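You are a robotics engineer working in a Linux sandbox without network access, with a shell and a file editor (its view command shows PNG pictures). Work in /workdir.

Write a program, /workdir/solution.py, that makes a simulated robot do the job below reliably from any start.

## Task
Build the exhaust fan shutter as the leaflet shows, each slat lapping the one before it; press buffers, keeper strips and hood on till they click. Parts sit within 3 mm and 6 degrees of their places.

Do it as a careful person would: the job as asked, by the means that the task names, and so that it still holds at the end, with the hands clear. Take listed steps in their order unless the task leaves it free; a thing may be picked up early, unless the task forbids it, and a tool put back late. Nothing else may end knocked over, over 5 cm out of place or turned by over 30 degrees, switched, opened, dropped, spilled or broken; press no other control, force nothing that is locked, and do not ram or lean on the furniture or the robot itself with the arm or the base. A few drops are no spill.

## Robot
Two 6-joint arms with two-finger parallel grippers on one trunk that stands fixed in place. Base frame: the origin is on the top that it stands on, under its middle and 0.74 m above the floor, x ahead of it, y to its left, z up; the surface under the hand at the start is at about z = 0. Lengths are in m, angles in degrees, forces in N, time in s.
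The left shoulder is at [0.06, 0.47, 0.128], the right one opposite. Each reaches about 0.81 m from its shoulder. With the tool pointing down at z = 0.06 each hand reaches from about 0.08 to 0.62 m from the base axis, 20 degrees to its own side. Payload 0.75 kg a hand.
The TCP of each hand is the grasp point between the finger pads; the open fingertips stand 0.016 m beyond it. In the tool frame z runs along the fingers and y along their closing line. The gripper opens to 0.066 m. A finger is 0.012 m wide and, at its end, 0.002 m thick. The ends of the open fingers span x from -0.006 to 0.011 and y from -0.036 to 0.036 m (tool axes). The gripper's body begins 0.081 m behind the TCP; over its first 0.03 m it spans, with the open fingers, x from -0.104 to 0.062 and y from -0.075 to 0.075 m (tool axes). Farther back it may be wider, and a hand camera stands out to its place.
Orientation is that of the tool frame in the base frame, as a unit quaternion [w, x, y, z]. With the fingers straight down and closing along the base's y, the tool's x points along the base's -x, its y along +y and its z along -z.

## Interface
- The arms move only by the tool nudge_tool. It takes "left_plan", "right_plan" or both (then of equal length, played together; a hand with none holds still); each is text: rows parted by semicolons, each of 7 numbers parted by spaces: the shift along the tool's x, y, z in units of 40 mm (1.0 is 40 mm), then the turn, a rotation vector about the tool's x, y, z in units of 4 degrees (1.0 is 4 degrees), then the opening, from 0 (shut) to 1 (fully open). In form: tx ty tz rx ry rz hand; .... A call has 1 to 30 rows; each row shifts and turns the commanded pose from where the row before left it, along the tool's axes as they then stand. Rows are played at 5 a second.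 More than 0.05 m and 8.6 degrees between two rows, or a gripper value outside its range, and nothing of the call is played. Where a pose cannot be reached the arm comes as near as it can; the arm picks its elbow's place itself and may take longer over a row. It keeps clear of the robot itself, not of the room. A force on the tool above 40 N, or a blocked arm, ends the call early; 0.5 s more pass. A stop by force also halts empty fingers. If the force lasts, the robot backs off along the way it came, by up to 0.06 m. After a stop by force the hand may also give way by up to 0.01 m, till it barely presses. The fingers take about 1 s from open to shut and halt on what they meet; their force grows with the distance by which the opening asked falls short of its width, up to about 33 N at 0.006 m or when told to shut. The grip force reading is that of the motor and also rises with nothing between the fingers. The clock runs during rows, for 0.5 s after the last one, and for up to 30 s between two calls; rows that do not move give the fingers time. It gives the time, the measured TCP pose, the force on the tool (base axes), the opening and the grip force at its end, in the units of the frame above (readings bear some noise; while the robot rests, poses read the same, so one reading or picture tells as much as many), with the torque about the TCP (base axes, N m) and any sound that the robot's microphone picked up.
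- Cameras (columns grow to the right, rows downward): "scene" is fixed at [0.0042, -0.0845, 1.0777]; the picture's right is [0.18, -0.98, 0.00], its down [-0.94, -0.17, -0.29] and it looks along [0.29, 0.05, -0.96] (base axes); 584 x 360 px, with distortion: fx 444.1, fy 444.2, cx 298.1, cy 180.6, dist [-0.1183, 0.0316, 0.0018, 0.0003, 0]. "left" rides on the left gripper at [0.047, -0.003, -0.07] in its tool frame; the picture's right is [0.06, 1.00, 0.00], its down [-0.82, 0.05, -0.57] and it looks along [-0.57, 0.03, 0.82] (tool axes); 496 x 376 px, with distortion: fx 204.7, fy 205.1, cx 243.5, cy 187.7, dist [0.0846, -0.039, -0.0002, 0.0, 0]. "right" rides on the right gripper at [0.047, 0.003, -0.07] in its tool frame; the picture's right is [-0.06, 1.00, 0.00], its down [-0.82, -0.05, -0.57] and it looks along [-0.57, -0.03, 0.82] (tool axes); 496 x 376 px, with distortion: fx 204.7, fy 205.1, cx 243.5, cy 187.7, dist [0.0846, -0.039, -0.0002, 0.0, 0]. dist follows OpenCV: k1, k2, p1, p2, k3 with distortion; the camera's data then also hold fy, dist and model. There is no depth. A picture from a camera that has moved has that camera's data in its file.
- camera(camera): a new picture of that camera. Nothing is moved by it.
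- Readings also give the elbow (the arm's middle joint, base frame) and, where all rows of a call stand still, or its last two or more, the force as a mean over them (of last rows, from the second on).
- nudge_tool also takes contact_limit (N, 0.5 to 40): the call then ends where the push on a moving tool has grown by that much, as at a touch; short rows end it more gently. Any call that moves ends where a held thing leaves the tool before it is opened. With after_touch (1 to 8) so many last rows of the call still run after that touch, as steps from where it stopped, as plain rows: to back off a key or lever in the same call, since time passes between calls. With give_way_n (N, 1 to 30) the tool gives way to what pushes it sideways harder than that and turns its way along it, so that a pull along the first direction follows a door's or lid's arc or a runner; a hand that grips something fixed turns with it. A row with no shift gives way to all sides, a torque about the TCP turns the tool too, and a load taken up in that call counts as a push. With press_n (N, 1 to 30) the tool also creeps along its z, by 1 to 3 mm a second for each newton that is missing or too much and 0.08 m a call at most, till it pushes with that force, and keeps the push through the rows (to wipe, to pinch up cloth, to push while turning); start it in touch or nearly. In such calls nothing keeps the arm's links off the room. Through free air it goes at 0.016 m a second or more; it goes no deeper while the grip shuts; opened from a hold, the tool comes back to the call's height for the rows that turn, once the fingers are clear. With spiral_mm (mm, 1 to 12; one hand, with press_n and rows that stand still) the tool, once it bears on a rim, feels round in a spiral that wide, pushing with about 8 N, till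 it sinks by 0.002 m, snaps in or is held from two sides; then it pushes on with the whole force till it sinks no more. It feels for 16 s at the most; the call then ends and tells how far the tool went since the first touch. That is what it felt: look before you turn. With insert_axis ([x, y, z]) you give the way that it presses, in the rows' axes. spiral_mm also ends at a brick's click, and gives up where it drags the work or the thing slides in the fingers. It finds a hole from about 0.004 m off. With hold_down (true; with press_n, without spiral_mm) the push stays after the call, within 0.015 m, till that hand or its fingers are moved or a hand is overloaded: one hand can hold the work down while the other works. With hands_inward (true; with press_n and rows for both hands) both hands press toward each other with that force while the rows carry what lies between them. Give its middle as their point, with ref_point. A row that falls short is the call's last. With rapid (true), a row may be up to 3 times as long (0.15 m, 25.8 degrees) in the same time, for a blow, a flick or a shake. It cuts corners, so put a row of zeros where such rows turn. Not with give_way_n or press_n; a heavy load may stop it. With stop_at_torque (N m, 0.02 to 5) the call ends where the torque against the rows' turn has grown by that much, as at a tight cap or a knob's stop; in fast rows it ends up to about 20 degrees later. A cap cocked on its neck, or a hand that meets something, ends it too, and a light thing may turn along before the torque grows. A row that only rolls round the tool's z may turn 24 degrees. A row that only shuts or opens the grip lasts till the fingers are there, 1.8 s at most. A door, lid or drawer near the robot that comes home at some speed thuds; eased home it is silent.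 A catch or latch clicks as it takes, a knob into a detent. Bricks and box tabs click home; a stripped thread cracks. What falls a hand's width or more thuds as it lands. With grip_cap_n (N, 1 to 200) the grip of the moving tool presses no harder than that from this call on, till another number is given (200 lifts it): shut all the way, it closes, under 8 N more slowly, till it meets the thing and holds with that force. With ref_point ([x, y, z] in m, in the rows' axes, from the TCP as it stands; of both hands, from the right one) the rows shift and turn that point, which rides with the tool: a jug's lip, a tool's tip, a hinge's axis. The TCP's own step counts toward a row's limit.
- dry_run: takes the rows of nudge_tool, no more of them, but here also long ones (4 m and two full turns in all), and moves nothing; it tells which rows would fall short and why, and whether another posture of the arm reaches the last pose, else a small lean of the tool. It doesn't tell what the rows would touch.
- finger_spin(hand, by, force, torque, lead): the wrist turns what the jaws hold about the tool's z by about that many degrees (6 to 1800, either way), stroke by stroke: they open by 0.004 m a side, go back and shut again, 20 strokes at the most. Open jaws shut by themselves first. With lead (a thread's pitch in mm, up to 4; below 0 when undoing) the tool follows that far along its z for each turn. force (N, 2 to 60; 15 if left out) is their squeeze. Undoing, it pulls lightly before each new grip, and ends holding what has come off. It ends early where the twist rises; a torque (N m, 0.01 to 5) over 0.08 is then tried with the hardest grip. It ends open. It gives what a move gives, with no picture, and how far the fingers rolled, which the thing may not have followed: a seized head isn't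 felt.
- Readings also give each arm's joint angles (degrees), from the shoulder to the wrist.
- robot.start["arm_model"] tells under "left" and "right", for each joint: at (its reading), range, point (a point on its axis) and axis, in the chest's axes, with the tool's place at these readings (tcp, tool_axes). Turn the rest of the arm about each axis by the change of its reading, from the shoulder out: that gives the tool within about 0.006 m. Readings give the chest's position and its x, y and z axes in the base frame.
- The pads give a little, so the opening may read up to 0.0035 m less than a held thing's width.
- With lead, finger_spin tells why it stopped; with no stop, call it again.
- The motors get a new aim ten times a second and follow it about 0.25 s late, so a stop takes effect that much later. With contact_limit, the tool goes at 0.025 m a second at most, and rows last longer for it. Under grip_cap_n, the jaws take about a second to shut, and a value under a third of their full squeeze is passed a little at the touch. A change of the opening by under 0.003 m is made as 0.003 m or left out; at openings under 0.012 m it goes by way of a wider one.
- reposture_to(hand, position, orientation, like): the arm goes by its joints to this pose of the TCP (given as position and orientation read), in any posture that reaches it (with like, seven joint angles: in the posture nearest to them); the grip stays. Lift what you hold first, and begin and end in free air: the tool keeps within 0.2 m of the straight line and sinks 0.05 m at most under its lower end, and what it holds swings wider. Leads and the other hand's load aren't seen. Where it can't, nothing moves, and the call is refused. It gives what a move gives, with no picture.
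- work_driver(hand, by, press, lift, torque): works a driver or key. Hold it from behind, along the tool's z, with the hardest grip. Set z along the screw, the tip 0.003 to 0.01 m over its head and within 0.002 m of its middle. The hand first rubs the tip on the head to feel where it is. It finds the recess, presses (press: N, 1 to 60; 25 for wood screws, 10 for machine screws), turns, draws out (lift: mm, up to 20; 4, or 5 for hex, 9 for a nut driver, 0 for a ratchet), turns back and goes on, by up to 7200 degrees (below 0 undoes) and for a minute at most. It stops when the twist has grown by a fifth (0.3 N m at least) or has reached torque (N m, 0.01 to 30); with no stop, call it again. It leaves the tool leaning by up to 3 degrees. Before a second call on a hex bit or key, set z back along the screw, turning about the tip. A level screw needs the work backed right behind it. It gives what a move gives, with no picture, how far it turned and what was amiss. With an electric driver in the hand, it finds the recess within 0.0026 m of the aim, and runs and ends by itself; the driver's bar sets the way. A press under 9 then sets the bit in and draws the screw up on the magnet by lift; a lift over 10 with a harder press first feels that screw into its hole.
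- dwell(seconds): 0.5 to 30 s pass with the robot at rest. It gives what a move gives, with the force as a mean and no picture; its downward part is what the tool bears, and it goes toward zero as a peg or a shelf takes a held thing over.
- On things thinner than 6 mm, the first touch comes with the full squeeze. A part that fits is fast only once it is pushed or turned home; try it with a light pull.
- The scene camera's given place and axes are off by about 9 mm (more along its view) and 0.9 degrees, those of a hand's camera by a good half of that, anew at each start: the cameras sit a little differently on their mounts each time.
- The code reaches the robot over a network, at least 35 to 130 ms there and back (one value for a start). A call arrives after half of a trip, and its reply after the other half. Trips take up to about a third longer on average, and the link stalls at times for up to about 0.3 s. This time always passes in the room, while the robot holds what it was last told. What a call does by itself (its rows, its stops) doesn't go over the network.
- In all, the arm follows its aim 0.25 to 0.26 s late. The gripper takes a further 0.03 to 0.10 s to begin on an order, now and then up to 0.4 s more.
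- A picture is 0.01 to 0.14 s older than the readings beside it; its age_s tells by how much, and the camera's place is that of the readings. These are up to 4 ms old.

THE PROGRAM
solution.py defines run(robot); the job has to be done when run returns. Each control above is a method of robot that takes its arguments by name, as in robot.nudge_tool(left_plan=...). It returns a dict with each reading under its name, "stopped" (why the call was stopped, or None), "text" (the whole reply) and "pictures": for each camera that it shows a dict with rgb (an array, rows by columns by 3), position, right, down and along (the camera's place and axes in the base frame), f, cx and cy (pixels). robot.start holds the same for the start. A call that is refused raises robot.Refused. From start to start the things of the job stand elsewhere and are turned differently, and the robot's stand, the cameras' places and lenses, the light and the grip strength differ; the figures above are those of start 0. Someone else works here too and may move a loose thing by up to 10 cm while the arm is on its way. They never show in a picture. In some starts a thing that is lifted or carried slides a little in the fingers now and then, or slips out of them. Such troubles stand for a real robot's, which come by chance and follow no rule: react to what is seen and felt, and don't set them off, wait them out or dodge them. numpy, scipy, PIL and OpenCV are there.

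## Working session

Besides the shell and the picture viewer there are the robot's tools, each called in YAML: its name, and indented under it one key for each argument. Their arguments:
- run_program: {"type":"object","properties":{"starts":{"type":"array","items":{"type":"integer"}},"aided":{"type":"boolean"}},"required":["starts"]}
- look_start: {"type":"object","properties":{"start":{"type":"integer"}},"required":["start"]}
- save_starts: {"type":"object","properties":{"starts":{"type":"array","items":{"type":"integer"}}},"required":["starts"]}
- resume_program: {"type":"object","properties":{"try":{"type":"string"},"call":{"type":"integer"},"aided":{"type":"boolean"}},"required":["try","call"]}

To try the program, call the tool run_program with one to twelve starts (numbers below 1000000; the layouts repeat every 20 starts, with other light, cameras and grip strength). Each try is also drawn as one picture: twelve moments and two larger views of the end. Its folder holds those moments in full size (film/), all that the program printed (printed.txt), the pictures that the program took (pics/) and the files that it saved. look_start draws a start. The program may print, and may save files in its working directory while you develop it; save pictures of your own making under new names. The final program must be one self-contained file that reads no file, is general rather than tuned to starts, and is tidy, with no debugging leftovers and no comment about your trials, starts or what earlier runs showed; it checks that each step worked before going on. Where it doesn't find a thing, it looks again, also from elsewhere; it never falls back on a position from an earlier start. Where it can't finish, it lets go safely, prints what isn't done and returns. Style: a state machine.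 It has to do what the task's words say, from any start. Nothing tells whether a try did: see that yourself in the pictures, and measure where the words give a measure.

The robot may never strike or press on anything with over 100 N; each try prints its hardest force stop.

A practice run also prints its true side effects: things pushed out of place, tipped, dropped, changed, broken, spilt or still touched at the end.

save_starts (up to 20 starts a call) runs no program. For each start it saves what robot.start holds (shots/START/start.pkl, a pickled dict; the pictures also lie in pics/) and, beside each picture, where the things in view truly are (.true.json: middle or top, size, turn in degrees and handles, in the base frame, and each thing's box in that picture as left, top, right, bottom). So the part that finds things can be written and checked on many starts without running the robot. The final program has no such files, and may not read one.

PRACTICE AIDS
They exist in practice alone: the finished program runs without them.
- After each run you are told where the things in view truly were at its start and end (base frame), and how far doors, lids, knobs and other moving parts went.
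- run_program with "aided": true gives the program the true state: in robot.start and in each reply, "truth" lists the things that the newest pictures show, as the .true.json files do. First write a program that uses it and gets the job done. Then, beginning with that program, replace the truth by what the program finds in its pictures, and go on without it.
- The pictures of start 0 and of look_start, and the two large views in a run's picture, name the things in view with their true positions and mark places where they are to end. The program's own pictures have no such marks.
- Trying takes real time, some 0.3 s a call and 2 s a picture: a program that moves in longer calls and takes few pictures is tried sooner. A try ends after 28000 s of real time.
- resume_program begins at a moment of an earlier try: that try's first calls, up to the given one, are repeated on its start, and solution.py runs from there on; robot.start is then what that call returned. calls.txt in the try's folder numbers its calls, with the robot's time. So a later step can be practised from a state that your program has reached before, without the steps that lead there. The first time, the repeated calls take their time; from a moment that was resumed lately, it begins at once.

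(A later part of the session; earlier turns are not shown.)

```bash
cd /workdir; ls; wc -l src/*.py; cat solution.py; cat harness.py
```

```text
__pycache__
cal_frame.py
dev.py
e1.py
ed.py
exp1.py
exp2.py
exp3.py
fits.pkl
gather.py
grab.py
harness.py
lg.py
lib0.py
models.py
off.py
old
pics
plot.py
rs.py
runs
sh.py
shots
solution.py
src
start0
store
t1.py
t10.py
t11.py
t12.py
t13.py
t14.py
t15.py
t16.py
t17.py
t18.py
t2.py
t3.py
t4.py
t5.py
t6.py
t7.py
t8.py
t9.py
v
vis0.py
   99 src/body.py
   80 src/geom.py
  228 src/hand.py
  487 src/job.py
   53 src/kin.py
  114 src/parts.py
  243 src/plan.py
  122 src/scene.py
   91 src/seek.py
  101 src/shape.py
  207 src/view.py
   82 src/world.py
 1907 total
import sys; sys.path.insert(0,'/workdir')
import harness as H
def run(robot):
    H.go(robot, resume=None, only=[10,1,2], stop=lambda job,state: job.setbacks>=4)
"""Dev harness: logs, overlays and checkpoints for the Job."""
import sys,os,pickle,time,hashlib,io,traceback
sys.path.insert(0,'/workdir')
from src.job import *
import src.job as J
from dev import draw,U
np.set_printoptions(linewidth=200,suppress=True,precision=2)
KINDS=dict(FRAME=FRAME,SCREEN=SCREEN,BUFFER=BUFFER,SLAT=SLAT,KEEPER=KEEPER,HOOD=HOOD)
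os.makedirs('/workdir/store',exist_ok=True)
class Tap:
    def __init__(s,robot,n=0): s.r=robot; s.start=robot.start; s.Refused=robot.Refused; s.n=n; s.truth=robot.start.get('truth'); s.t=robot.start.get('t')
    def __getattr__(s,name):
        def f(**k):
            s.n+=1; out=getattr(s.r,name)(**k); s.truth=out.get('truth') or s.truth; s.t=out.get('t',s.t)
            if name=='nudge_tool': S.moves.append((s.n,k,{a:b for a,b in out.items() if a not in('pictures','truth')}))
            odd=[l for l in out['text'].split('\n') if l and not l.startswith(('left','right','t:','chest','camera','stops so far'))]
            if (odd or out.get('stopped')) and name!='camera': say('    !',out.get('stopped'),' | '.join(odd)[:400])
            return out
        return f
def revive(cls,d,gain):
    v=cls.__new__(cls); v.__dict__.update(d); v.maps={}; v.image=cv2.GaussianBlur((v.rgb*gain).astype(np.float32),(0,0),0.6); return v
class P(pickle.Pickler):
    def persistent_id(s,o):
        if isinstance(o,Tap): return 'robot'
        if isinstance(o,Kind): return [k for k in KINDS if KINDS[k] is o][0]
        if isinstance(o,np.ndarray) and o.dtype==np.uint8 and o.size>50000:
            f='/workdir/store/'+hashlib.md5(o.tobytes()).hexdigest()+'.png'
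            if not os.path.exists(f): cv2.imwrite(f,o)
            return f
    def reducer_override(s,o):
        if isinstance(o,View): return revive,(View,{k:v for k,v in o.__dict__.items() if k not in('image','maps')},o.stance.body.gain)
        return NotImplemented
def dump(o,f):
    import gzip
    with gzip.open(f,'wb',1) as g: P(g).dump(o)
def load(f,robot=None):
    import gzip
    class Q(pickle.Unpickler):
        def persistent_load(s,i): return robot if i=='robot' else KINDS[i] if i in KINDS else cv2.imread(i,-1)
    return Q(gzip.open(f,'rb')).load()
S=SimpleNamespace(moves=[],tap=None,log=None,k=0,stop=None,t0=time.time())
class Stop(BaseException): pass
def say(*w):
    line=' '.join('%.3g'%x if isinstance(x,(float,np.floating)) else str(x).replace('\n','') for x in w)
    print(S.tap.n if S.tap else '',line,file=S.log or sys.stdout,flush=True)
def out(*w):
    w=list(w)
    if w[0]=='STATE':
        job=w[2]; say('STATE',w[1],job.kind.name,len(job.scene.seated),'t=%s real=%d'%(S.tap.t,time.time()-S.t0))
        dump((job,w[1]),'ck/%04d_%s.pkl'%(S.tap.n,w[1]))
        if S.stop and S.stop(job,w[1]): raise Stop
        return
    if w[0]=='TRACE':
        if not isinstance(w[1],Trouble): print(traceback.format_exc(limit=-3)); say(traceback.format_exc())
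        return
    vs=[i for i,x in enumerate(w) if isinstance(x,View)]
    if vs:
        i=vs[0]; v=w[i]; rest=w[i+1:]; w=w[:i]; items=[]
        if rest:
            kind,fit=rest[:2]
            if fit is None: w.append('no fit')
            else:
                w.append('W%.2f m%.2f w%.2f c%.2f s%.1f n%d'%(worth(fit),fit.match,fit.weakest,fit.colour,fit.strain,fit.count)); items=[(kind.shape,fit.T)]
                if len(rest)>2: w.append(np.round(both(v.camera[:3,:3])@gap(fit.T,rest[2])*U,1))
        if S.tap:
            S.k+=1; cv2.imwrite('dbg/%04d_%d_%s.jpg'%(S.tap.n,S.k,w[0].strip()),draw(v,items,2)[:,:,::-1])
            dump((v,rest),'dbg/%04d_%d_%s.pkl'%(S.tap.n,S.k,w[0].strip()))
    say(*w)
note.out=out
def go(robot,resume=None,stop=None,tweak=None,only=None):
    if only:
        SEATS[:]=[SEATS[i] for i in only]; old=Scene.is_loose
        Scene.is_loose=lambda s,l: old(s,l) and not(l.kind is HOOD and l.point[1]>0.2)
    for d in('ck','dbg'): os.makedirs(d,exist_ok=True)
    S.log=open('detail.txt','w'); S.stop=stop; S.t0=time.time()
    if isinstance(resume,(list,tuple)):
        def far(f):
            job,_=load('/workdir/runs/'+f); st=robot.start; d=0
            for h in job.hands:
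                if h.side+'_position' in st: d+=np.abs(np.array(st[h.side+'_position'])-h.reply[h.side+'_position']).sum()*(h is job.hand)
                elif h.side in st.get('pictures',{}): d+=np.abs(np.array(st['pictures'][h.side]['position'])-(h.read_pose(h.reply)@h.told_mount)[:3,3]).sum()
            return d
        resume=min(resume,key=far); print('resumed',resume)
    S.tap=Tap(robot,int(os.path.basename(resume)[:4]) if resume else 0)
    J.print=lambda *w:(print(S.tap.n,*w),say('PRINT',*w))
    job,state=load('/workdir/runs/'+resume,S.tap) if resume else (Job(S.tap),'begin')
    if tweak: state=tweak(job,state) or state
    try: job.run(state)
    except Stop: pass
    except Exception: traceback.print_exc(limit=-3,file=sys.stdout); say(traceback.format_exc())
    pickle.dump(S.moves,open('moves.pkl','wb'))
    print('end: seated',len(job.scene.seated),'calls',S.tap.n,'t',S.tap.t,'real',int(time.time()-S.t0),'cpu',int(time.process_time()),'MB',__import__('resource').getrusage(0).ru_maxrss//1024)
```

```bash
cd /workdir; cat src/job.py
```

```text
from src.plan import *

REST = np.array([0.24, 0.34, 0.17])
SURVEY = np.array([(0.19, 0.1, 0.25), (0.33, 0.1, 0.25), (0.42, 0.29, 0.25), (0.28, 0.29, 0.25), (0.15, 0.29, 0.25)])
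# The ways in which a part may have slid between the pads.
SLIDES = [placed(x, 0, z, turn(Y, pitch)) for x in (0, -5, 5) for z in (0, 4, 8, 12) for pitch in (0, -4, 4, -8, 8)]
PRESS_LIMIT = 35
MOST_POKES = 3
MOST_SETBACKS = 10
MOST_SET_DOWNS = 6


class Job:
    """The state machine. Each state does one step, checks it, and returns the next state."""

    def __init__(self, robot):
        self.hands = [Hand(robot, side) for side in ("left", "right")]
        self.world = World(self.hands)
        self.scene = Scene(self.world)
        self.plan = Planner(self.scene, self.hands)
        self.hand = self.hands[1]  # the hand at work; the other one rests
        self.kind = FRAME  # what is being handled
        self.part, self.held, self.target = None, None, None  # its place, its pose in the tool, its seat in the frame
        self.released = False  # whether it has been let go on its seat
        self.views, self.visited, self.hint = [], [], None
        self.surveys = self.misses = self.setbacks = self.set_downs = self.pokes = 0

    def run(self, state="begin"):
        while state != "done":
            note("STATE", state, self)  #DEV
            try:
                state = getattr(self, state)()
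            except (Trouble, ValueError) as trouble:
                print(f"{self.kind.name}, {state}: {trouble}")
                note("TRACE", trouble)  #DEV
                self.setbacks += 1
                state = "done" if state == "give_up" else "recover" if self.setbacks <= MOST_SETBACKS else "give_up"

    @property
    def seat(self):
        return SEATS[len(self.scene.seated)]

    @property
    def clicked(self):
        return len(self.kind.pegs) > 0 and any(hand.clicks for hand in self.hands)

    # ---- moving and looking

    def other(self, hand):
        return self.hands[1 - self.hands.index(hand)]

    def travel(self, hand, T):
        load = apply(self.held, self.kind.corners) if hand is self.hand and self.held is not None else np.zeros((0, 3))
        try:
            hand.follow(self.plan.route(hand, T, load))
        except Trouble:
            self.plan.failed.append(T)
            raise

    def rest(self, hand):
        self.travel(hand, pose(DOWN, REST * hand.mirror))

    def use(self, hand):
        if self.hand is not hand:
            self.rest(self.hand)
        self.hand = hand

    def look_at(self, hand, corners, azimuth, dip=22):
        self.use(hand)
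        hand.opening = FULL_OPENING
        self.travel(hand, self.plan.vantage(hand, corners, azimuth, dip))
        view = hand.look()
        self.scene.chart(view)
        return view

    def goals(self):
        """The poses, each with a cost, to which the thing in hand is to go."""
        if self.kind is FRAME:
            return self.plan.frame_sites()
        return [(0, self.scene.frame.T @ self.seat.release @ twin) for twin in self.kind.twins]

    def remember(self, P):
        """Notes that the part is likely to be found at about P."""
        point = apply(P, self.kind.middle)
        self.hint = SimpleNamespace(kind=self.kind, score=1, point=np.r_[point[:2], 0.012], yaw=heading(P))

    # ---- finding

    def begin(self):
        self.rest(self.other(self.hand))
        return "survey"

    def survey(self):
        self.views, self.visited = [], []
        swing = turn(Z, (0, 50, -50)[self.surveys % 3])
        self.surveys += 1
        for hand in (self.hand, self.other(self.hand)):
            self.use(hand)
            hand.opening = FULL_OPENING
            for point in SURVEY:
                T = pose(swing @ DOWN, point * hand.mirror)
                if self.plan.effort(hand, T, FULL_OPENING) < 3:
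                    self.travel(hand, T)
                    self.views.append(hand.look())
        self.scene.chart_anew(self.views)
        return "find"

    def leads(self):
        found = [lead for view in self.views for lead in leads(view, self.kind) if self.scene.is_loose(lead)]
        spent = [lead.point for lead in self.visited if lead.kind is self.kind]
        kept = []
        for lead in sorted(found, key=lambda lead: -lead.score):
            if all(np.linalg.norm(lead.point[:2] - point[:2]) > 0.022 for point in spent + [other.point for other in kept]):
                kept.append(lead)
        note("  leads", [(round(float(lead.score), 2), lead.point[:2].round(3).tolist()) for lead in kept[:5]])  #DEV
        return kept[:3]

    def find(self):
        if self.scene.frame_lost:
            self.kind, self.hint, self.scene.frame, self.scene.frame_misses = FRAME, None, None, 0
            return "survey"
        for lead in [self.hint] * bool(self.hint) + self.leads():
            self.visited.append(lead)
            self.hint = None
            self.part = self.examine(lead)
            if self.part:
                for view in self.views:
                    view.hide_round(apply(inv(view.camera) @ self.part.T, self.kind.outline(3 * MM)))
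                self.misses = 0
                return "calibrate" if self.kind is FRAME else self.judge(inv(self.scene.frame.T) @ self.part.T) or "pick"
        self.views, self.misses = [], self.misses + 1
        raise Trouble("not found")

    def examine(self, lead):
        """Looks at a lead from two or three sides. Returns the place of the part, if it is one."""
        kind, sights, lax = lead.kind, [], 1 + min(self.misses, 2)
        hand = min(self.hands, key=lambda hand: np.linalg.norm(lead.point - hand.shoulder))
        along = wrap(2 * lead.yaw) / 2
        for azimuth in (along - 90 * np.sign(along + 0.1), along, along + 50, along - 50):
            outline = apply(pose(turn(Z, lead.yaw), lead.point), (kind.outline(0.012) - kind.middle) * (1, 1, 0.7))
            view = self.look_at(hand, outline, azimuth)
            near = [other for other in leads(view, kind, lead.point) if self.scene.is_loose(other)]
            if near:
                seen = min(near, key=lambda other: np.linalg.norm(other.point - lead.point) - 0.1 * other.score)
                if not sights or np.linalg.norm(seen.point - lead.point) > 0.025:
                    sights, yaw = [], seen.yaw
                lead = seen
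            elif self.scene.over_frame(lead.point, 0.03) and kind is not FRAME:
                yaw = lead.yaw
            else:
                return None
            blockers = self.scene.blockers(view, kind)
            fits = [try_rest(self.world, view, kind, lead.point, turn(Z, yaw) @ R, blockers, lax) for R, _ in kind.rests]
            sights.append((view, fits, np.array([merit(view, kind, fit) for fit in fits])))
            scores = np.mean([sight[2] for sight in sights], 0) - [odd for _, odd in kind.rests]
            best = scores.argmax()
            note("  examine", kind.name, lead.score, yaw, (sights[-1][2] * 100).round(), view, kind, fits[best])  #DEV
            if len(sights) > 1 and (scores[best] > 0.8 or scores[best] < 0.55) or len(sights) > 2:
                break
        if scores[best] < 0.62:
            return None
        sights.sort(key=lambda sight: -sight[2][best])
        T, R = sights[0][0].camera @ sights[0][1][best].T, turn(Z, yaw) @ kind.rests[best][0]
        flat = np.linalg.svd((T[:3, :3] @ R.T)[:2, :2])
        place = resting(kind, block_diag(flat[0] @ flat[2], 1) @ R, apply(T, kind.middle), 5, lax)
        self.world.add(sights[0][0], place, sights[0][1][best])
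        for view, _, _ in sights[1:]:
            self.scene.sight(view, kind, place, 0.74)
        return self.find_hole(hand, place) if kind is BUFFER else place

    def find_hole(self, hand, place):
        """Tells a buffer's hollow end from its closed one. Returns its place with z toward the closed end."""
        hollow = {}
        for end in (1, -1):
            outward = end * place.T[:3, 2]
            if outward[2] > -0.7:
                azimuth = np.degrees(np.arctan2(-outward[1], -outward[0])) if outward[2] < 0.7 else heading(hand.T) + 180
                view = self.look_at(hand, apply(place.T, 2 * BUFFER.corners - BUFFER.middle), azimuth, 50 if outward[2] < 0.7 else 15)
                self.scene.sight(view, BUFFER, place)
                hollow[end] = hollowness(view, self.world.expect(view, place)[0], end)
        note("  hollow", hollow, view)  #DEV
        if hollow[1] > hollow.get(-1, 0.25):
            return resting(BUFFER, place.T[:3, :3] @ turn(X, 180), apply(place.T, BUFFER.middle), 1)
        return place

    def calibrate(self):
        """Both hands look at the frame from several sides, which tells each arm's errors."""
        self.scene.frame, views = self.part, []
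        for hand in (self.hand, self.other(self.hand)):
            for azimuth in (-50, 50) if self.set_downs or self.scene.seated else (0, -80, 80, -150):
                views.append(self.look_at(hand, apply(self.scene.frame.T, FRAME.corners * (0.8, 0.8, 1)), azimuth * hand.mirror[1]))
                if not self.scene.sight_frame(views[-1]):
                    self.remember(self.scene.frame.T)
                    self.scene.frame = None
                    raise Trouble("the frame is not where it was")
        self.scene.chart_anew(self.views + views)
        self.part = self.scene.frame
        if self.plan.remoteness(self.part.T) > (3 if self.scene.seated else 1) and self.set_downs < 3:
            if self.plan.remoteness(self.part.T) > self.plan.remoteness(self.plan.frame_sites()[0][1]) + 0.7:
                return "pick"
        self.kind, self.set_downs = self.seat.kind, 0
        return "check" if self.released else "find"

    def next_part(self):
        for hand in self.hands:
            hand.clicks = 0
        self.setbacks = self.set_downs = self.pokes = 0
        self.released, self.hint, self.plan.failed = False, None, []
        if len(self.scene.seated) == len(SEATS):
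            self.rest(self.hand)
            return "done"
        self.kind = self.seat.kind
        return "find"

    # ---- handling

    def close_on(self, hand, width):
        hand.grip(0)
        note("  grip", hand.width * 1e3, width * 1e3)  #DEV
        if not width - 7 * MM < hand.width < width + 3 * MM:
            raise Trouble("the fingers did not close on it as they should")

    def see_held(self, view, guesses, doubt):
        """Finds from a view how the part sits in the fingers."""
        hand, kind = self.hand, self.kind
        if hand.width < 4 * MM:
            raise Trouble("it has left the fingers")
        into, riders = inv(hand.mount), self.scene.riders if kind is FRAME else []
        cov = both(into[:3, :3]) @ doubt @ both(into[:3, :3].T)
        fit = max((view.fit(kind.shape, into @ guess, cov, riders, 0.72) for guess in guesses), key=worth)
        note("  held", view, kind, fit, into @ guesses[0])  #DEV
        if worth(fit) < 0.85:
            slid = max((view.refine(kind.shape, into @ slide @ guesses[0], cov, riders, np.zeros(6)) for slide in SLIDES), key=worth)
            slid = slid and view.fit(kind.shape, slid.T, cov, riders)
            if worth(slid) < 0.7:
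                slid = max(slid, view.fit(kind.shape, into @ guesses[0], 9 * cov, riders, 0.72), key=worth)
            if worth(slid) > worth(fit) + 0.06:
                fit = slid
                note("  slid", view, kind, fit, into @ guesses[0])  #DEV
        if worth(fit) < 0.6:
            raise Trouble("it does not sit in the fingers as it should")
        self.held = hand.mount @ fit.T

    def pick(self):
        kind, part = self.kind, self.part
        self.remember(part.T)
        hand, grasp, spare = self.plan.pick(kind, part.T, self.goals())
        self.use(hand)
        hand.opening = FULL_OPENING
        T, width, up = grasp.at(part.T)
        above = pose(p=up * (np.ptp(kind.corners @ part.T[:3, :3].T @ up) + 2 * MM))
        self.travel(hand, raised(above @ T, 0.02))
        if not self.scene.sight(hand.look(), kind, part, 0.6):
            raise Trouble("it is not where it was")
        T, width, up = grasp.at(part.T)
        self.plan.failed.append(T)
        hand.opening = min(width + spare, FULL_OPENING)
        hand.move(above @ T, step=0.012)
        hand.settle(above @ T, FINGERTIPS, (1, 2), 3)
        short = hand.lower(T, FINGERTIPS, 1, 4 * MM, up)
        if short > (8 if kind is FRAME else 3) * MM:
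            raise Trouble("something is in the fingers' way")
        if short > 0.7 * MM:
            hand.relax()
        lying = inv(hand.T) @ part.T
        lying[1, 3] = (inv(T) @ part.T)[1, 3]
        self.close_on(hand, width)
        self.held, self.pokes = squared(kind, lying), 0
        hand.move(raised(hand.T, 0.055), step=0.012)
        self.see_held(hand.look(), [self.held, lying], spread(1.5, 2, 3, 2) if kind is not FRAME else spread(3, 6, 3, 2))
        self.plan.failed.pop()
        return "route"

    def route(self):
        cost, goal = self.plan.delivery(self.hand, self.held, self.hand.width, self.goals())
        detour = self.plan.detour(self.kind, self.held)
        note("  route", cost, detour)  #DEV
        if self.kind is FRAME:
            self.target = goal if cost < detour else None
            return "set_down"
        if cost > detour:
            return "hand_over" if self.kind is not BUFFER and slant(self.held) > 60 else "set_down"
        self.target = inv(self.scene.frame.T) @ goal
        return "insert"

    def let_go(self, spare):
        hand = self.hand
        self.remember(hand.T @ self.held)
        hand.relax()
        self.held = None
        hand.grip(hand.width + PAD_GIVE + spare)
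        hand.back_off(0.03)

    def park(self):
        """Sets the thing in hand down: the frame at its site, a part on bare ground."""
        hand, kind = self.hand, self.kind
        if kind is FRAME:
            T = (self.part.T if self.target is None else self.target) @ inv(squared(kind, self.held))
            self.scene.frame = None
        else:
            helper = hand if slant(self.held) > 40 or self.setbacks else self.other(hand)
            T = self.plan.parking(hand, kind, self.held, hand.width, helper)
        self.travel(hand, raised(T, 0.03))
        hand.move(raised(T, 0.012), step=0.008)
        hand.lower(raised(T, -5 * MM), FINGERTIPS, 2, 2.5 * MM)
        hand.move(raised(hand.T, 0.6 * MM), step=0.008, free=False)
        self.let_go(0.008)

    def set_down(self):
        self.set_downs += 1
        self.park()
        return "find" if self.set_downs <= MOST_SET_DOWNS else "give_up"

    def hand_over(self):
        giver, taker, kind = self.hand, self.other(self.hand), self.kind
        P, G = self.plan.meeting(giver, self.held, taker, kind, self.goals())
        self.travel(giver, P @ inv(self.held))
        self.plan.failed.append(giver.T)
        self.see_held(giver.look(), [self.held], spread(1, 1, 1.5, 1.5))
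        part = Place(giver.T @ self.held, spread(3, 3, 1.5, 1.5))
        width = np.ptp(kind.handles[0].section[:, 1])
        taker.opening = FULL_OPENING
        self.travel(taker, part.T @ G @ pose(p=-0.09 * Z))
        taker.move(part.T @ G @ pose(p=-0.05 * Z), step=0.015)
        view = taker.look()
        reach = giver.width / 2 / MM + 16
        fingers = Shape([box(-16, 18, -reach, reach, -60, 17, "")])
        if not self.scene.sight(view, kind, part, 0.55, [(fingers, inv(view.camera) @ giver.T)]):
            raise Trouble("the other hand does not see it")
        taker.opening = width + 0.016
        taker.move(part.T @ G, step=0.008)
        taker.settle(part.T @ G, FINGERTIPS, (1, 1), 4)
        held = inv(taker.T) @ part.T
        self.close_on(taker, width)
        self.hand, self.held = taker, held
        self.withdraw(giver)
        self.see_held(taker.look(), [self.held], spread(2, 2, 3, 3))
        return "route"

    def withdraw(self, hand):
        hand.grip(hand.width + 0.014)
        hand.back_off(0.07)
        self.rest(hand)

    # ---- building

    def see_both(self, doubt):
        """One picture tells how the part sits in the fingers and where the frame is. Returns how far its ends are off the seat."""
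        view = self.hand.look()
        self.see_held(view, [self.held], doubt)
        if not self.scene.sight_frame(view, [(self.kind.shape, inv(self.hand.mount) @ self.held)]):
            raise Trouble("the frame is not where it was")
        off = apply(inv(self.scene.frame.T) @ self.hand.T @ self.held, self.kind.ends) - apply(self.target, self.kind.ends)
        note("  off", (off * 1e3).round(1).tolist())  #DEV
        return off

    def over_seat(self, height, shift=(0, 0)):
        return self.scene.frame.T @ pose(p=np.r_[shift, height]) @ self.target @ inv(self.held)

    def insert(self):
        hand, kind, hover = self.hand, self.kind, self.kind.entry + 2.5 * MM
        steady, loose = spread(1, 1, 1, 1), spread(1.5, 1.5, 3, 1.5)
        aside = 0.03 * (kind in (SCREEN, KEEPER, HOOD)) * self.target[:2, 1]
        aside *= -np.sign(aside @ self.target[:2, 3])
        self.travel(hand, min((self.over_seat(kind.entry + 0.03, side * aside) for side in (1, -1, 0)), key=hand.strain))
        self.see_both(loose)
        hand.move(self.over_seat(kind.entry + 0.02), step=0.015)
        for shift in np.array([(0, 0), (0, 0), (0.7, 0.7), (-0.7, -0.7), (0.7, -0.7), (-0.7, 0.7)]) * MM:
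            hand.move(self.over_seat(hover + 0.5 * MM, shift), step=0.008)
            for _ in range(3):
                hand.settle(self.over_seat(hover, shift), apply(self.held, kind.ends), (kind.play / 2, 1), 6)
                off = self.see_both(steady)[:, :2] - shift
                if hand.force[2] > TOUCH - 2:
                    hover += 3 * MM
                elif np.abs(off).max() < 0.7 * kind.play * MM:
                    break
            for height in (kind.entry - 7 * MM, 0) if kind is SCREEN else (0,):
                stride = (3 if kind is SCREEN and not height else 2) * MM
                hand.lower(self.over_seat(height, shift), apply(self.held, kind.ends), kind.play / 2, stride)
                self.scene.touch_frame()
                if self.see_both(loose)[:, 2].max() > (kind.entry - 2.5 * MM if len(kind.pegs) else height + 3.5 * MM):
                    break
            else:
                return "release"
            hand.move(raised(hand.T, kind.entry + 2 * MM - height), step=0.004)
        raise Trouble("it does not go in")

    def press(self, limit):
        """Bears down harder and harder, until a click is heard."""
        hand, force = self.hand, 12
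        for _ in range(7):
            hand.push(-force * Z, 6)
            note("      press", force, hand.force, hand.T[:3, 3] * 1e3)  #DEV
            if self.clicked or np.linalg.norm(hand.force) > limit - 2.5:
                break
            force += min(8, limit - np.linalg.norm(hand.force))
        hand.relax()

    def release(self):
        self.released = True
        if len(self.kind.pegs):
            self.press(PRESS_LIMIT)
        self.let_go(3.5 * MM)
        return "check"

    def check(self):
        """Looks at the part on its seat."""
        kind, T = self.kind, self.seat.T @ inv(self.seat.release) @ self.target
        self.scene.touch_frame()
        for azimuth in (0, 90):
            outline = apply(self.scene.frame.T @ T, kind.outline(0.015))
            view = self.look_at(self.hand, outline, heading(self.hand.T) + 180 + azimuth)
            if self.scene.sight_frame(view, [(kind.shape, inv(view.camera) @ self.scene.frame.T @ T)]):
                frame = self.world.expect(view, self.scene.frame)[0]
                axes = both(view.camera[:3, :3].T)
                fit = view.fit(kind.shape, frame @ T, axes @ spread(1.5, 1.5, 1, 1) @ axes.T, [(self.scene.assembly, frame)])
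                note("  seated", view, kind, fit, frame @ T)  #DEV
                state = self.judge(T if self.clicked else inv(frame) @ fit.T if worth(fit) > 0.6 else None)
                if state:
                    return state
        self.released = self.scene.frame_lost
        raise Trouble("it is not on its seat")

    def judge(self, found):
        """The next state for a part that is found at a pose in the frame's axes. None if it is not on its seat."""
        if found is None:
            return None
        kind = self.kind
        T = min((self.seat.T @ twin for twin in kind.twins), key=lambda T: np.linalg.norm(gap(found, T)[3:]))
        off = apply(found, kind.ends) - apply(T, kind.ends)
        note("  check", (off * 1e3).round(1).tolist(), tilt(inv(T) @ found), self.clicked)  #DEV
        if np.abs(off[:, :2]).max() > 3 * MM or tilt(inv(T) @ found) > 15:
            return None
        if off[:, 2].max() > (kind.entry - 1.5 * MM if len(kind.pegs) else 4.5 * MM):
            return None
        if len(kind.pegs) and not self.clicked:
            self.part, self.target = Place(self.scene.frame.T @ found, spread(1, 1, 1, 1)), T
            return "press_home" if self.pokes < MOST_POKES else None
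        self.scene.add_seated(kind, T)
        return "next_part"

    def press_home(self):
        """Presses the part with the shut fingertips: in its middle or over one of its pegs, in turn."""
        hand, kind = self.hand, self.kind
        spots = apply(self.part.T, np.vstack([kind.pegs.mean(0), kind.pegs]))
        self.released, self.pokes = True, self.pokes + 1
        T = self.plan.poke(hand, spots[(self.pokes - 1) % len(spots)], heading(self.part.T))
        hand.opening = 0
        self.travel(hand, raised(T, 0.012))
        hand.settle(raised(T, 5 * MM), FINGERTIPS, (0.7, 2), 4)
        hand.lower(raised(T, -2 * MM), FINGERTIPS, 0.7)
        self.press(PRESS_LIMIT + self.pokes)
        hand.back_off(0.015)
        return "check"

    # ---- setbacks

    def recover(self):
        """Backs the hands out of whatever went wrong, and chooses where to go on."""
        hand, other = self.hand, self.other(self.hand)
        hand.relax()
        if np.linalg.norm(other.T[:3, 3] - REST * other.mirror) > 0.03:
            self.withdraw(other)
        if self.held is not None and (hand.width < 4 * MM or self.released or self.clicked):
            self.remember(hand.T @ self.held)
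            self.held = None
        if self.held is None and 4 * MM < hand.width > hand.opening + 2 * MM:
            hand.grip(hand.width + 0.005)
        hand.back_off(max(0.01, 0.09 - hand.T[2, 3]))
        if self.held is not None:
            self.target = None if self.kind is FRAME else self.target
            return "route" if self.setbacks % 2 and not self.scene.frame_lost else "set_down"
        if self.kind is not FRAME and (self.released or self.clicked) and not self.scene.frame_lost:
            return "check"
        return "find" if self.views or self.hint else "survey"

    def give_up(self):
        print("Not done: " + ", ".join(seat.kind.name for seat in SEATS[len(self.scene.seated):]))
        self.recover()
        if self.held is not None:
            self.park()
        self.rest(self.hand)
        return "done"


def run(robot):
    Job(robot).run()
```

```bash
cd /workdir; cat src/geom.py src/kin.py src/shape.py src/parts.py
```

```text
import itertools
from types import SimpleNamespace

import cv2
import numpy as np
from scipy.linalg import block_diag, eigh
from scipy.ndimage import minimum_filter1d
from scipy.spatial.transform import Rotation

MM = 0.001
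X, Y, Z = np.eye(3)


def unit(v):
    return v / np.linalg.norm(v, axis=-1, keepdims=True)


def rot(vector):
    return Rotation.from_rotvec(vector).as_matrix()


def turn(axis, degrees):
    return rot(np.radians(degrees) * np.asarray(axis, float))


def rotvec(R):
    return Rotation.from_matrix(R).as_rotvec()


def pose(R=None, p=(0, 0, 0)):
    T = np.eye(4)
    if R is not None:
        T[:3, :3] = R
    T[:3, 3] = p
    return T


def inv(T):
    return pose(T[:3, :3].T, -T[:3, :3].T @ T[:3, 3])


def apply(T, points):
    return np.asarray(points) @ T[:3, :3].T + T[:3, 3]


def nudged(T, d):
    """T shifted by d[:3] and turned by d[3:] about its own origin, both in the outer axes."""
    return pose(rot(d[3:]) @ T[:3, :3], T[:3, 3] + d[:3])


def gap(A, B):
    """The six numbers d for which nudged(B, d) is A."""
    return np.r_[A[:3, 3] - B[:3, 3], rotvec(A[:3, :3] @ B[:3, :3].T)]


def skew(v):
    return np.array([[0, -v[2], v[1]], [v[2], 0, -v[0]], [-v[1], v[0], 0]])


def raised(T, height):
    return pose(p=(0, 0, height)) @ T


def angle(a, b):
    """The angle between two directions, in degrees."""
    return np.degrees(np.arccos(np.clip(unit(a) @ unit(b), -1, 1)))


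def heading(T):
    """The direction of a pose's x axis seen from above, in degrees."""
    return np.degrees(np.arctan2(T[1, 0], T[0, 0]))


def wrap(degrees):
    return (degrees + 180) % 360 - 180


def note(*words):  #DEV
    note.out(*words)  #DEV
note.out = lambda *words: None  #DEV
from src.geom import *

JOINTS = [0, 1, 3, 4, 5, 6]
DOWN = np.diag([-1.0, 1.0, -1.0])


class Chain:
    """An arm's joints as the robot describes them. Angles are in radians."""

    def __init__(self, model, chest):
        self.zero = np.radians(model["at"])[JOINTS]
        self.range = np.radians(model["range"])[JOINTS]
        self.points = np.array(model["point"])[JOINTS] + chest
        self.axes = unit(np.array(model["axis"])[JOINTS])
        self.cross = np.array([skew(a) for a in self.axes])
        self.tool = pose(Rotation.from_matrix(np.array(model["tool_axes"]).T).as_matrix(), np.array(model["tcp"]) + chest)

    def links(self, q):
        """The tool's pose, and a point and the direction of each joint's axis."""
        R, p, points, axes = np.eye(3), np.zeros(3), [], []
        for turned, point, axis, K in zip(q - self.zero, self.points, self.axes, self.cross):
            points.append(R @ point + p)
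            axes.append(R @ axis)
            R = R @ (np.eye(3) + np.sin(turned) * K + (1 - np.cos(turned)) * K @ K)
            p = points[-1] - R @ point
        return pose(R, p) @ self.tool, np.array(points), np.array(axes)

    def forward(self, q):
        return self.links(q)[0]

    def jacobian(self, q):
        T, points, axes = self.links(q)
        return np.c_[np.cross(axes, T[:3, 3] - points), axes].T

    def inverse(self, T, q):
        """The joint angles near q that bring the tool to T, or None."""
        weight = np.array([1, 1, 1, 0.2, 0.2, 0.2])
        for _ in range(25):
            now, points, axes = self.links(q)
            miss = gap(T, now) * weight
            if np.abs(miss).max() < 1e-6:
                return q
            J = np.c_[np.cross(axes, now[:3, 3] - points), axes].T * weight[:, None]
            step = np.linalg.solve(J.T @ J + 1e-6 * np.eye(6), J.T @ miss)
            q = q + step * min(1, 0.5 / np.abs(step).max())
        return None

    def weight_torque(self, q):
        """The torque of the arm's own weight about each joint."""
        T, p, axes = self.links(q)
        masses = [(1, (p[1] + p[2]) / 2, 0.8), (2, (p[2] + p[3]) / 2, 0.35), (3, (p[3] + p[4]) / 2, 0.35),
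                  (5, T[:3, 3] - 0.11 * T[:3, 2], 0.7)]
        return sum((np.arange(6) <= link) * (axes * np.cross(at - p, -9.81 * kg * Z)).sum(1) for link, at, kg in masses)
from src.geom import *


def prism(axis, low, high, profile, tint):
    """A convex profile, given in the two axes that follow `axis`, drawn out along it. Lengths are in mm."""
    profile = np.array(profile, float)
    n = len(profile)
    corners = np.zeros((2 * n, 3))
    corners[:, [(axis + 1) % 3, (axis + 2) % 3]] = np.tile(profile, (2, 1))
    corners[:, axis] = np.repeat(sorted((low, high)), n)
    corners *= MM
    along, i = np.eye(3)[axis], np.arange(n)
    normals = unit(np.cross(corners[(i + 1) % n] - corners[i], along))
    normals *= np.sign(((corners[i] - corners.mean(0)) * normals).sum(1))[:, None]
    normals = np.vstack([normals, -along, along])
    edges = np.vstack([np.c_[i, (i + 1) % n, i, [n] * n], np.c_[n + i, n + (i + 1) % n, i, [n + 1] * n],
                       np.c_[i, n + i, i, (i - 1) % n]])
    return SimpleNamespace(corners=corners, normals=normals, levels=(corners @ normals.T).max(0), edges=edges, tint=tint)


def box(x0, x1, y0, y1, z0, z1, tint):
    return prism(2, z0, z1, [(x0, y0), (x1, y0), (x1, y1), (x0, y1)], tint)


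def rod(axis, low, high, a, b, radius, tint, sides=12):
    around = np.arange(sides) * 2 * np.pi / sides
    radius *= (1 + 1 / np.cos(np.pi / sides)) / 2
    return prism(axis, low, high, np.c_[a + radius * np.cos(around), b + radius * np.sin(around)], tint)


def moved(solid, T):
    corners, normals = apply(T, solid.corners), solid.normals @ T[:3, :3].T
    return SimpleNamespace(corners=corners, normals=normals, levels=(corners @ normals.T).max(0), edges=solid.edges, tint=solid.tint)


class Shape:
    """A thing's form as a union of convex solids, with what is needed to foretell its edges in a picture."""

    def __init__(self, solids, spacing=4.0):
        self.spacing = spacing
        faces = max(len(s.levels) for s in solids)
        self.tint = solids[0].tint
        self.tints = np.array([s.tint for s in solids] + [""])
        self.normals = np.array([np.resize(s.normals, (faces, 3)) for s in solids])
        self.levels = np.array([np.resize(s.levels, faces) for s in solids])
        self.corners = np.vstack([s.corners for s in solids])
        self.low = np.array([s.corners.min(0) for s in solids])
        self.high = np.array([s.corners.max(0) for s in solids])
        self.heads, self.tails = (np.vstack([s.corners[s.edges[:, k]] for s in solids]) for k in (0, 1))
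        self.faces = [np.vstack([s.normals[s.edges[:, k]] for s in solids]) for k in (2, 3)]
        self.owner = np.concatenate([[i] * len(s.edges) for i, s in enumerate(solids)])

    def clearance(self, points):
        """Roughly how far outside the shape each point lies; below zero inside it."""
        near = np.all((self.low < points.max(0) + 0.01) & (self.high > points.min(0) - 0.01), 1)
        if not near.any():
            return np.full(len(points), 0.01)
        return (self.normals[near] @ points.T - self.levels[near, :, None]).max(1).min(0)

    def cast(self, eye, rays, shrink=0.0):
        """For each ray: how far along it the shape is met, which solid is met, and the normal there."""
        with np.errstate(all="ignore"):
            a, b = (self.low + min(shrink, 0) - eye) / rays[:, None], (self.high - min(shrink, 0) - eye) / rays[:, None]
            ray, solid = np.nonzero(np.minimum(a, b).max(2) <= np.maximum(a, b).min(2))
            slope = np.einsum("nkj,nj->nk", self.normals[solid], rays[ray])
            reach = (self.levels - shrink - self.normals @ eye)[solid] / slope
        enter = np.where(slope < 0, reach, -np.inf)
        face, enter, leave = enter.argmax(1), enter.max(1), np.where(slope >= 0, reach, np.inf).min(1)
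        hits = np.nonzero((enter < leave) & (enter > 0))[0]
        hits = hits[np.argsort(-enter[hits])]
        depth, met, normal = np.full(len(rays), 9.0), np.full(len(rays), -1), np.zeros((len(rays), 3))
        depth[ray[hits]], met[ray[hits]] = enter[hits], solid[hits]
        normal[ray[hits]] = self.normals[solid[hits], face[hits]]
        return depth, met, normal

    def edges(self, eye, spacing):
        """Points on the edges that show from `eye`, about `spacing` radians apart.

        Returns the points, the way across each edge (one radian long, outward at a rim), and whether it is a rim:
        a place where the shape's own tint ends."""
        front = [((eye - self.heads) * n).sum(1) > 0 for n in self.faces]
        sharp = (self.faces[0] * self.faces[1]).sum(1) < 0.8
        edge = np.nonzero((front[0] != front[1]) | (front[0] & front[1] & sharp))[0]
        span, sight = self.tails - self.heads, (self.tails + self.heads) / 2 - eye
        length = (np.linalg.norm(np.cross(span, sight), axis=1) / (sight * sight).sum(1))[edge]
        count = np.floor(length / spacing + edge * 0.618 % 1).astype(int)
        edge = np.repeat(edge, count)
        share = (np.arange(len(edge)) - np.repeat(np.cumsum(count) - count, count) + 0.5) / np.repeat(count, count)
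        points = self.heads[edge] + span[edge] * share[:, None]
        rays = points - eye
        across = unit(np.cross(rays, span[edge])) * np.linalg.norm(rays, axis=1)[:, None]
        sides = [rays - 0.003 * across, rays + 0.003 * across]
        (depth0, met0, normal0), (depth1, met1, normal1) = (self.cast(eye, s) for s in sides)
        step = np.abs(((sides[0] * depth0[:, None] - sides[1] * depth1[:, None]) * normal0).sum(1)) > 1.2 * MM
        tint0, tint1 = self.tints[met0], self.tints[met1]
        shows = (self.cast(eye, rays, 0.05 * MM)[0] > 0.998) & ((met0 == self.owner[edge]) | (met1 == self.owner[edge]))
        shows &= ((normal0 * normal1).sum(1) < 0.8) | step | (tint0 != tint1)
        rim = (tint0 == self.tint) != (tint1 == self.tint)
        across[tint0 != self.tint] *= -1
        self.last = (edge[shows], share[shows])  #DEV
        return points[shows], across[shows], rim[shows]
from src.world import *

# The parts, in mm. Each has x along its length and z up; the frame has y from the sill to the head.
POCKETS = -46.3 + 28.1 * np.arange(5)
WALL_TOP = 34
BOARD_TOP = 9 * MM


def frame_solids():
    solids = [box(-70.1, 70.1, -96, -70.2, 1.5, 19, "pale"), box(-70.1, 70.1, 74.1, 96, 1.5, WALL_TOP, "pale")]
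    for s in (-1, 1):
        solids += [box(82.2 * s, 90.1 * s, -96, 96, 1.5, WALL_TOP, "pale"), box(90.1 * s, 106 * s, -96, 96, 1.5, 3.9, "pale"),
                   box(70.1 * s, 82.2 * s, -96, 96, 1.5, 25.7, "pale"), box(63.4 * s, 70.1 * s, -70.2, 74.1, 1.5, 3.6, "pale")]
        starts = [[(y + 4.9, WALL_TOP), (y + 3, 29.7), (y + 3, 25.7)] for y in np.r_[-99, POCKETS]]
        ends = [[(y - 3, 25.7), (y - 3, 29.7), (y - 4.9, WALL_TOP)] for y in POCKETS] + [[(96, 25.7), (96, WALL_TOP)]]
        solids += [prism(0, 70.1 * s, 82.2 * s, a + b, "pale") for a, b in zip(starts, ends)]
        solids += [rod(2, WALL_TOP, 43.2, x * s, y, 2.65, "pale") for x, y in ((81, -80.1), (81, 80.1), (45, 86.1))]
        solids += [rod(2, 19, 26.3, 40 * s, -79.3, 2.3, "pale")] + [rod(2, 3.9, 4, 98.1 * s, y, 2.8, "black") for y in (-80, 80)]
    return solids


def rectangle(y0, y1, z0, z1):
    return [(0, y, z) for y in (y0, y1) for z in (z0, z1)]


def placed(x, y, z, R=None):
    return pose(R, np.array([x, y, z]) * MM)


def handle(section, offsets, clear, R=np.eye(3), bite=1.5):
    """Where a part can be gripped: its cross-section, how far from its middle, how far the fingertips stay off its foot,
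    and how far past its widest place they go at the least."""
    return SimpleNamespace(section=np.array(section) @ R.T * MM, axis=R[:, 0], offsets=np.array(offsets) * MM, clear=clear * MM,
                           bite=bite * MM)


class Kind:
    """A kind of part.

    rests: the ways in which it can lie, each with how unusual that is; wobble: by how many degrees it may lie off a rest
    (roll, pitch); twins: turns that change nothing about it; ends: its points that have to meet the frame; entry: the
    height over its seat at which they first can; play: how far off they may then be; pegs: the places on its top that are
    pressed; pins: its black points."""

    def __init__(self, name, solids, spacing, handles, rests, wobble, twins, ends, entry=0, play=0.9, pegs=(), pins=()):
        self.name, self.solids, self.shape, self.handles = name, solids, Shape(solids, spacing), handles
        self.rests, self.wobble, self.twins, self.entry = rests, wobble, [pose(R) for R in twins], entry * MM
        self.play = play
        self.ends, self.pegs, self.pins = (np.reshape(points, (-1, 3)) * MM for points in (ends, pegs, pins))
        low, high = self.shape.corners.min(0), self.shape.corners.max(0)
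        self.middle, self.size = (low + high) / 2, high - low
        self.corners = np.array(list(itertools.product(*zip(low, high))))

    def outline(self, margin):
        return self.corners + margin * np.sign(self.corners - self.middle)


def rolls(*ways):
    return [(turn(Z, yaw) @ turn(X, roll), odd) for roll, odd in ways for yaw in (0, 180)]


SAME = [np.eye(3)]
HALF_TURN = [np.eye(3), turn(Z, 180)]
FRAME = Kind(
    "frame", frame_solids(), 4.0,
    handles=[handle(rectangle(74.1, 96, 0, WALL_TOP), [0, 20, -20], 11)]
    + [handle(rectangle(70.1, 90.1, 0, WALL_TOP), [0], 11, turn(Z, yaw)) for yaw in (-90, 90)],
    rests=[(turn(Z, yaw), 0) for yaw in (0, 90, 180, 270)], wobble=(1.5, 1.5), twins=SAME, ends=[(0, 90, 0), (0, -90, 0)])
SCREEN = Kind(
    "insect screen",
    [box(61 * s, 68.6 * s, -70.7, 70.7, 0, 4, "green") for s in (-1, 1)] + [box(-61, 61, 63 * s, 70.7 * s, 0, 4, "green") for s in (-1, 1)]
    + [box(-61, 61, -5.85, 5.85, 3.5, 16, "green"), box(-61, 61, -63, 63, 3, 3.5, "mesh")], 4.0,
    handles=[handle(rectangle(-6, 6, 4, 16), [18], 2.5)],
    rests=[(turn(Z, yaw), 0) for yaw in (0, 90)], wobble=(4, 4), twins=HALF_TURN, ends=[(68, 70, 0), (-68, -70, 0)], entry=30, play=1.4)
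BUFFER_BODY = rod(2, 0, 12, 0, 0, 6, "red", 16)
BUFFER = Kind(
    "buffer", [BUFFER_BODY], 1.5,
    handles=[handle(BUFFER_BODY.corners / MM @ R, [0], clear, R)
             for R, clear in [(turn(Z, yaw), 3) for yaw in range(0, 180, 30)] + [(turn(Y, 90), 1.5)]],
    rests=[(np.eye(3), 0)] + [(turn(Z, yaw) @ turn(Y, 90), 0.02) for yaw in range(0, 180, 45)], wobble=(0.5, 0.5),
    twins=[turn(Z, yaw) for yaw in range(0, 360, 30)], ends=[(0, 0, 0)], entry=7.5, pegs=[(0, 0, 12)])
SLAT = Kind(
    "slat", [box(-68.7, 68.7, -18.4, 16.4, -3.1, -1.3, "pale"), box(-68.7, 68.7, -18.4, -16.9, -1.3, 7, "pale"),
             rod(0, -68.7, 68.7, 15.4, -4.3, 2.95, "grey")] + [rod(0, 68.7 * s, 80.5 * s, 15.4, -4.3, 2.25, "black") for s in (-1, 1)], 3.0,
    handles=[handle([(0, -18.4, -3.1), (0, 15.4, -7.3), (0, 18.4, -4.3), (0, -18.4, 7)], [28, 36, 20], 2.2)],
    rests=rolls((0, 0), (165, 0.15)), wobble=(6, 4), twins=SAME, ends=[(80, 15.4, -4.3), (-80, 15.4, -4.3)], entry=7, play=1.3,
    pins=[(75, 15.4, -4.3), (-75, 15.4, -4.3)])
KEEPER = Kind(
    "keeper strip", [box(-88, 88, -8.95, 8.95, 0, 12, "dark")] + [rod(2, 12, 12.1, 80.2 * s, 0, 3.6, "black") for s in (-1, 1)], 3.0,
    handles=[handle(rectangle(-9, 9, 0, 12), [38, 46, 18, 10], 3)],
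    rests=[(np.eye(3), 0)] + rolls((90, 0.1)), wobble=(5, 4), twins=HALF_TURN, ends=[(80, 0, 0), (-80, 0, 0)], entry=9,
    pegs=[(72, 0, 12), (-72, 0, 12)])
HOOD = Kind(
    "hood", [box(-69, 69, -9, 9, 0, 9.8, "pale"), box(-69, 69, 5.75, 8.9, 9.8, 22.9, "pale"),
             prism(0, -69, 69, [(8.9, 22.9), (1.4, 36), (-1.75, 36), (5.75, 22.9)], "pale")]
    + [rod(2, z, z + 0.1, 45 * s, 0, 3.45, "black") for s in (-1, 1) for z in (-0.1, 9.8)], 3.0,
    handles=[handle([(0, y, z) for y, z in ((-9, 0), (9, 0), (8.9, 22.9), (1.4, 36), (-1.75, 36), (-9, 9.8))], [24, 34, 14, 46], 3, bite=3.5)],
    rests=rolls((0, 0), (98, 0), (118, 0), (-100, 0.05)), wobble=(8, 4), twins=SAME, ends=[(45, 0, 0), (-45, 0, 0)], entry=9,
    pegs=[(45, 0, 36), (-45, 0, 36)])


def slat_pose(pocket, height, roll):
    return placed(0, pocket, height, turn(X, -roll)) @ placed(0, -15.4, 4.3)


def seat(kind, T, release=None):
    """A part's place in the frame's axes, and the pose at which the fingers let go of it."""
    return SimpleNamespace(kind=kind, T=T, release=T if release is None else release)


# In the leaflet's order.
SEATS = ([seat(SCREEN, placed(0, 1.95, 3.8))] + [seat(BUFFER, placed(x, -79.3, 19)) for x in (40, -40)]
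         + [seat(SLAT, slat_pose(y, 28, 4), slat_pose(y, 30.5, 6)) for y in POCKETS]
         + [seat(KEEPER, placed(x, 0, WALL_TOP, turn(Z, 90))) for x in (81, -81)] + [seat(HOOD, placed(0, 86.1, WALL_TOP))])
```

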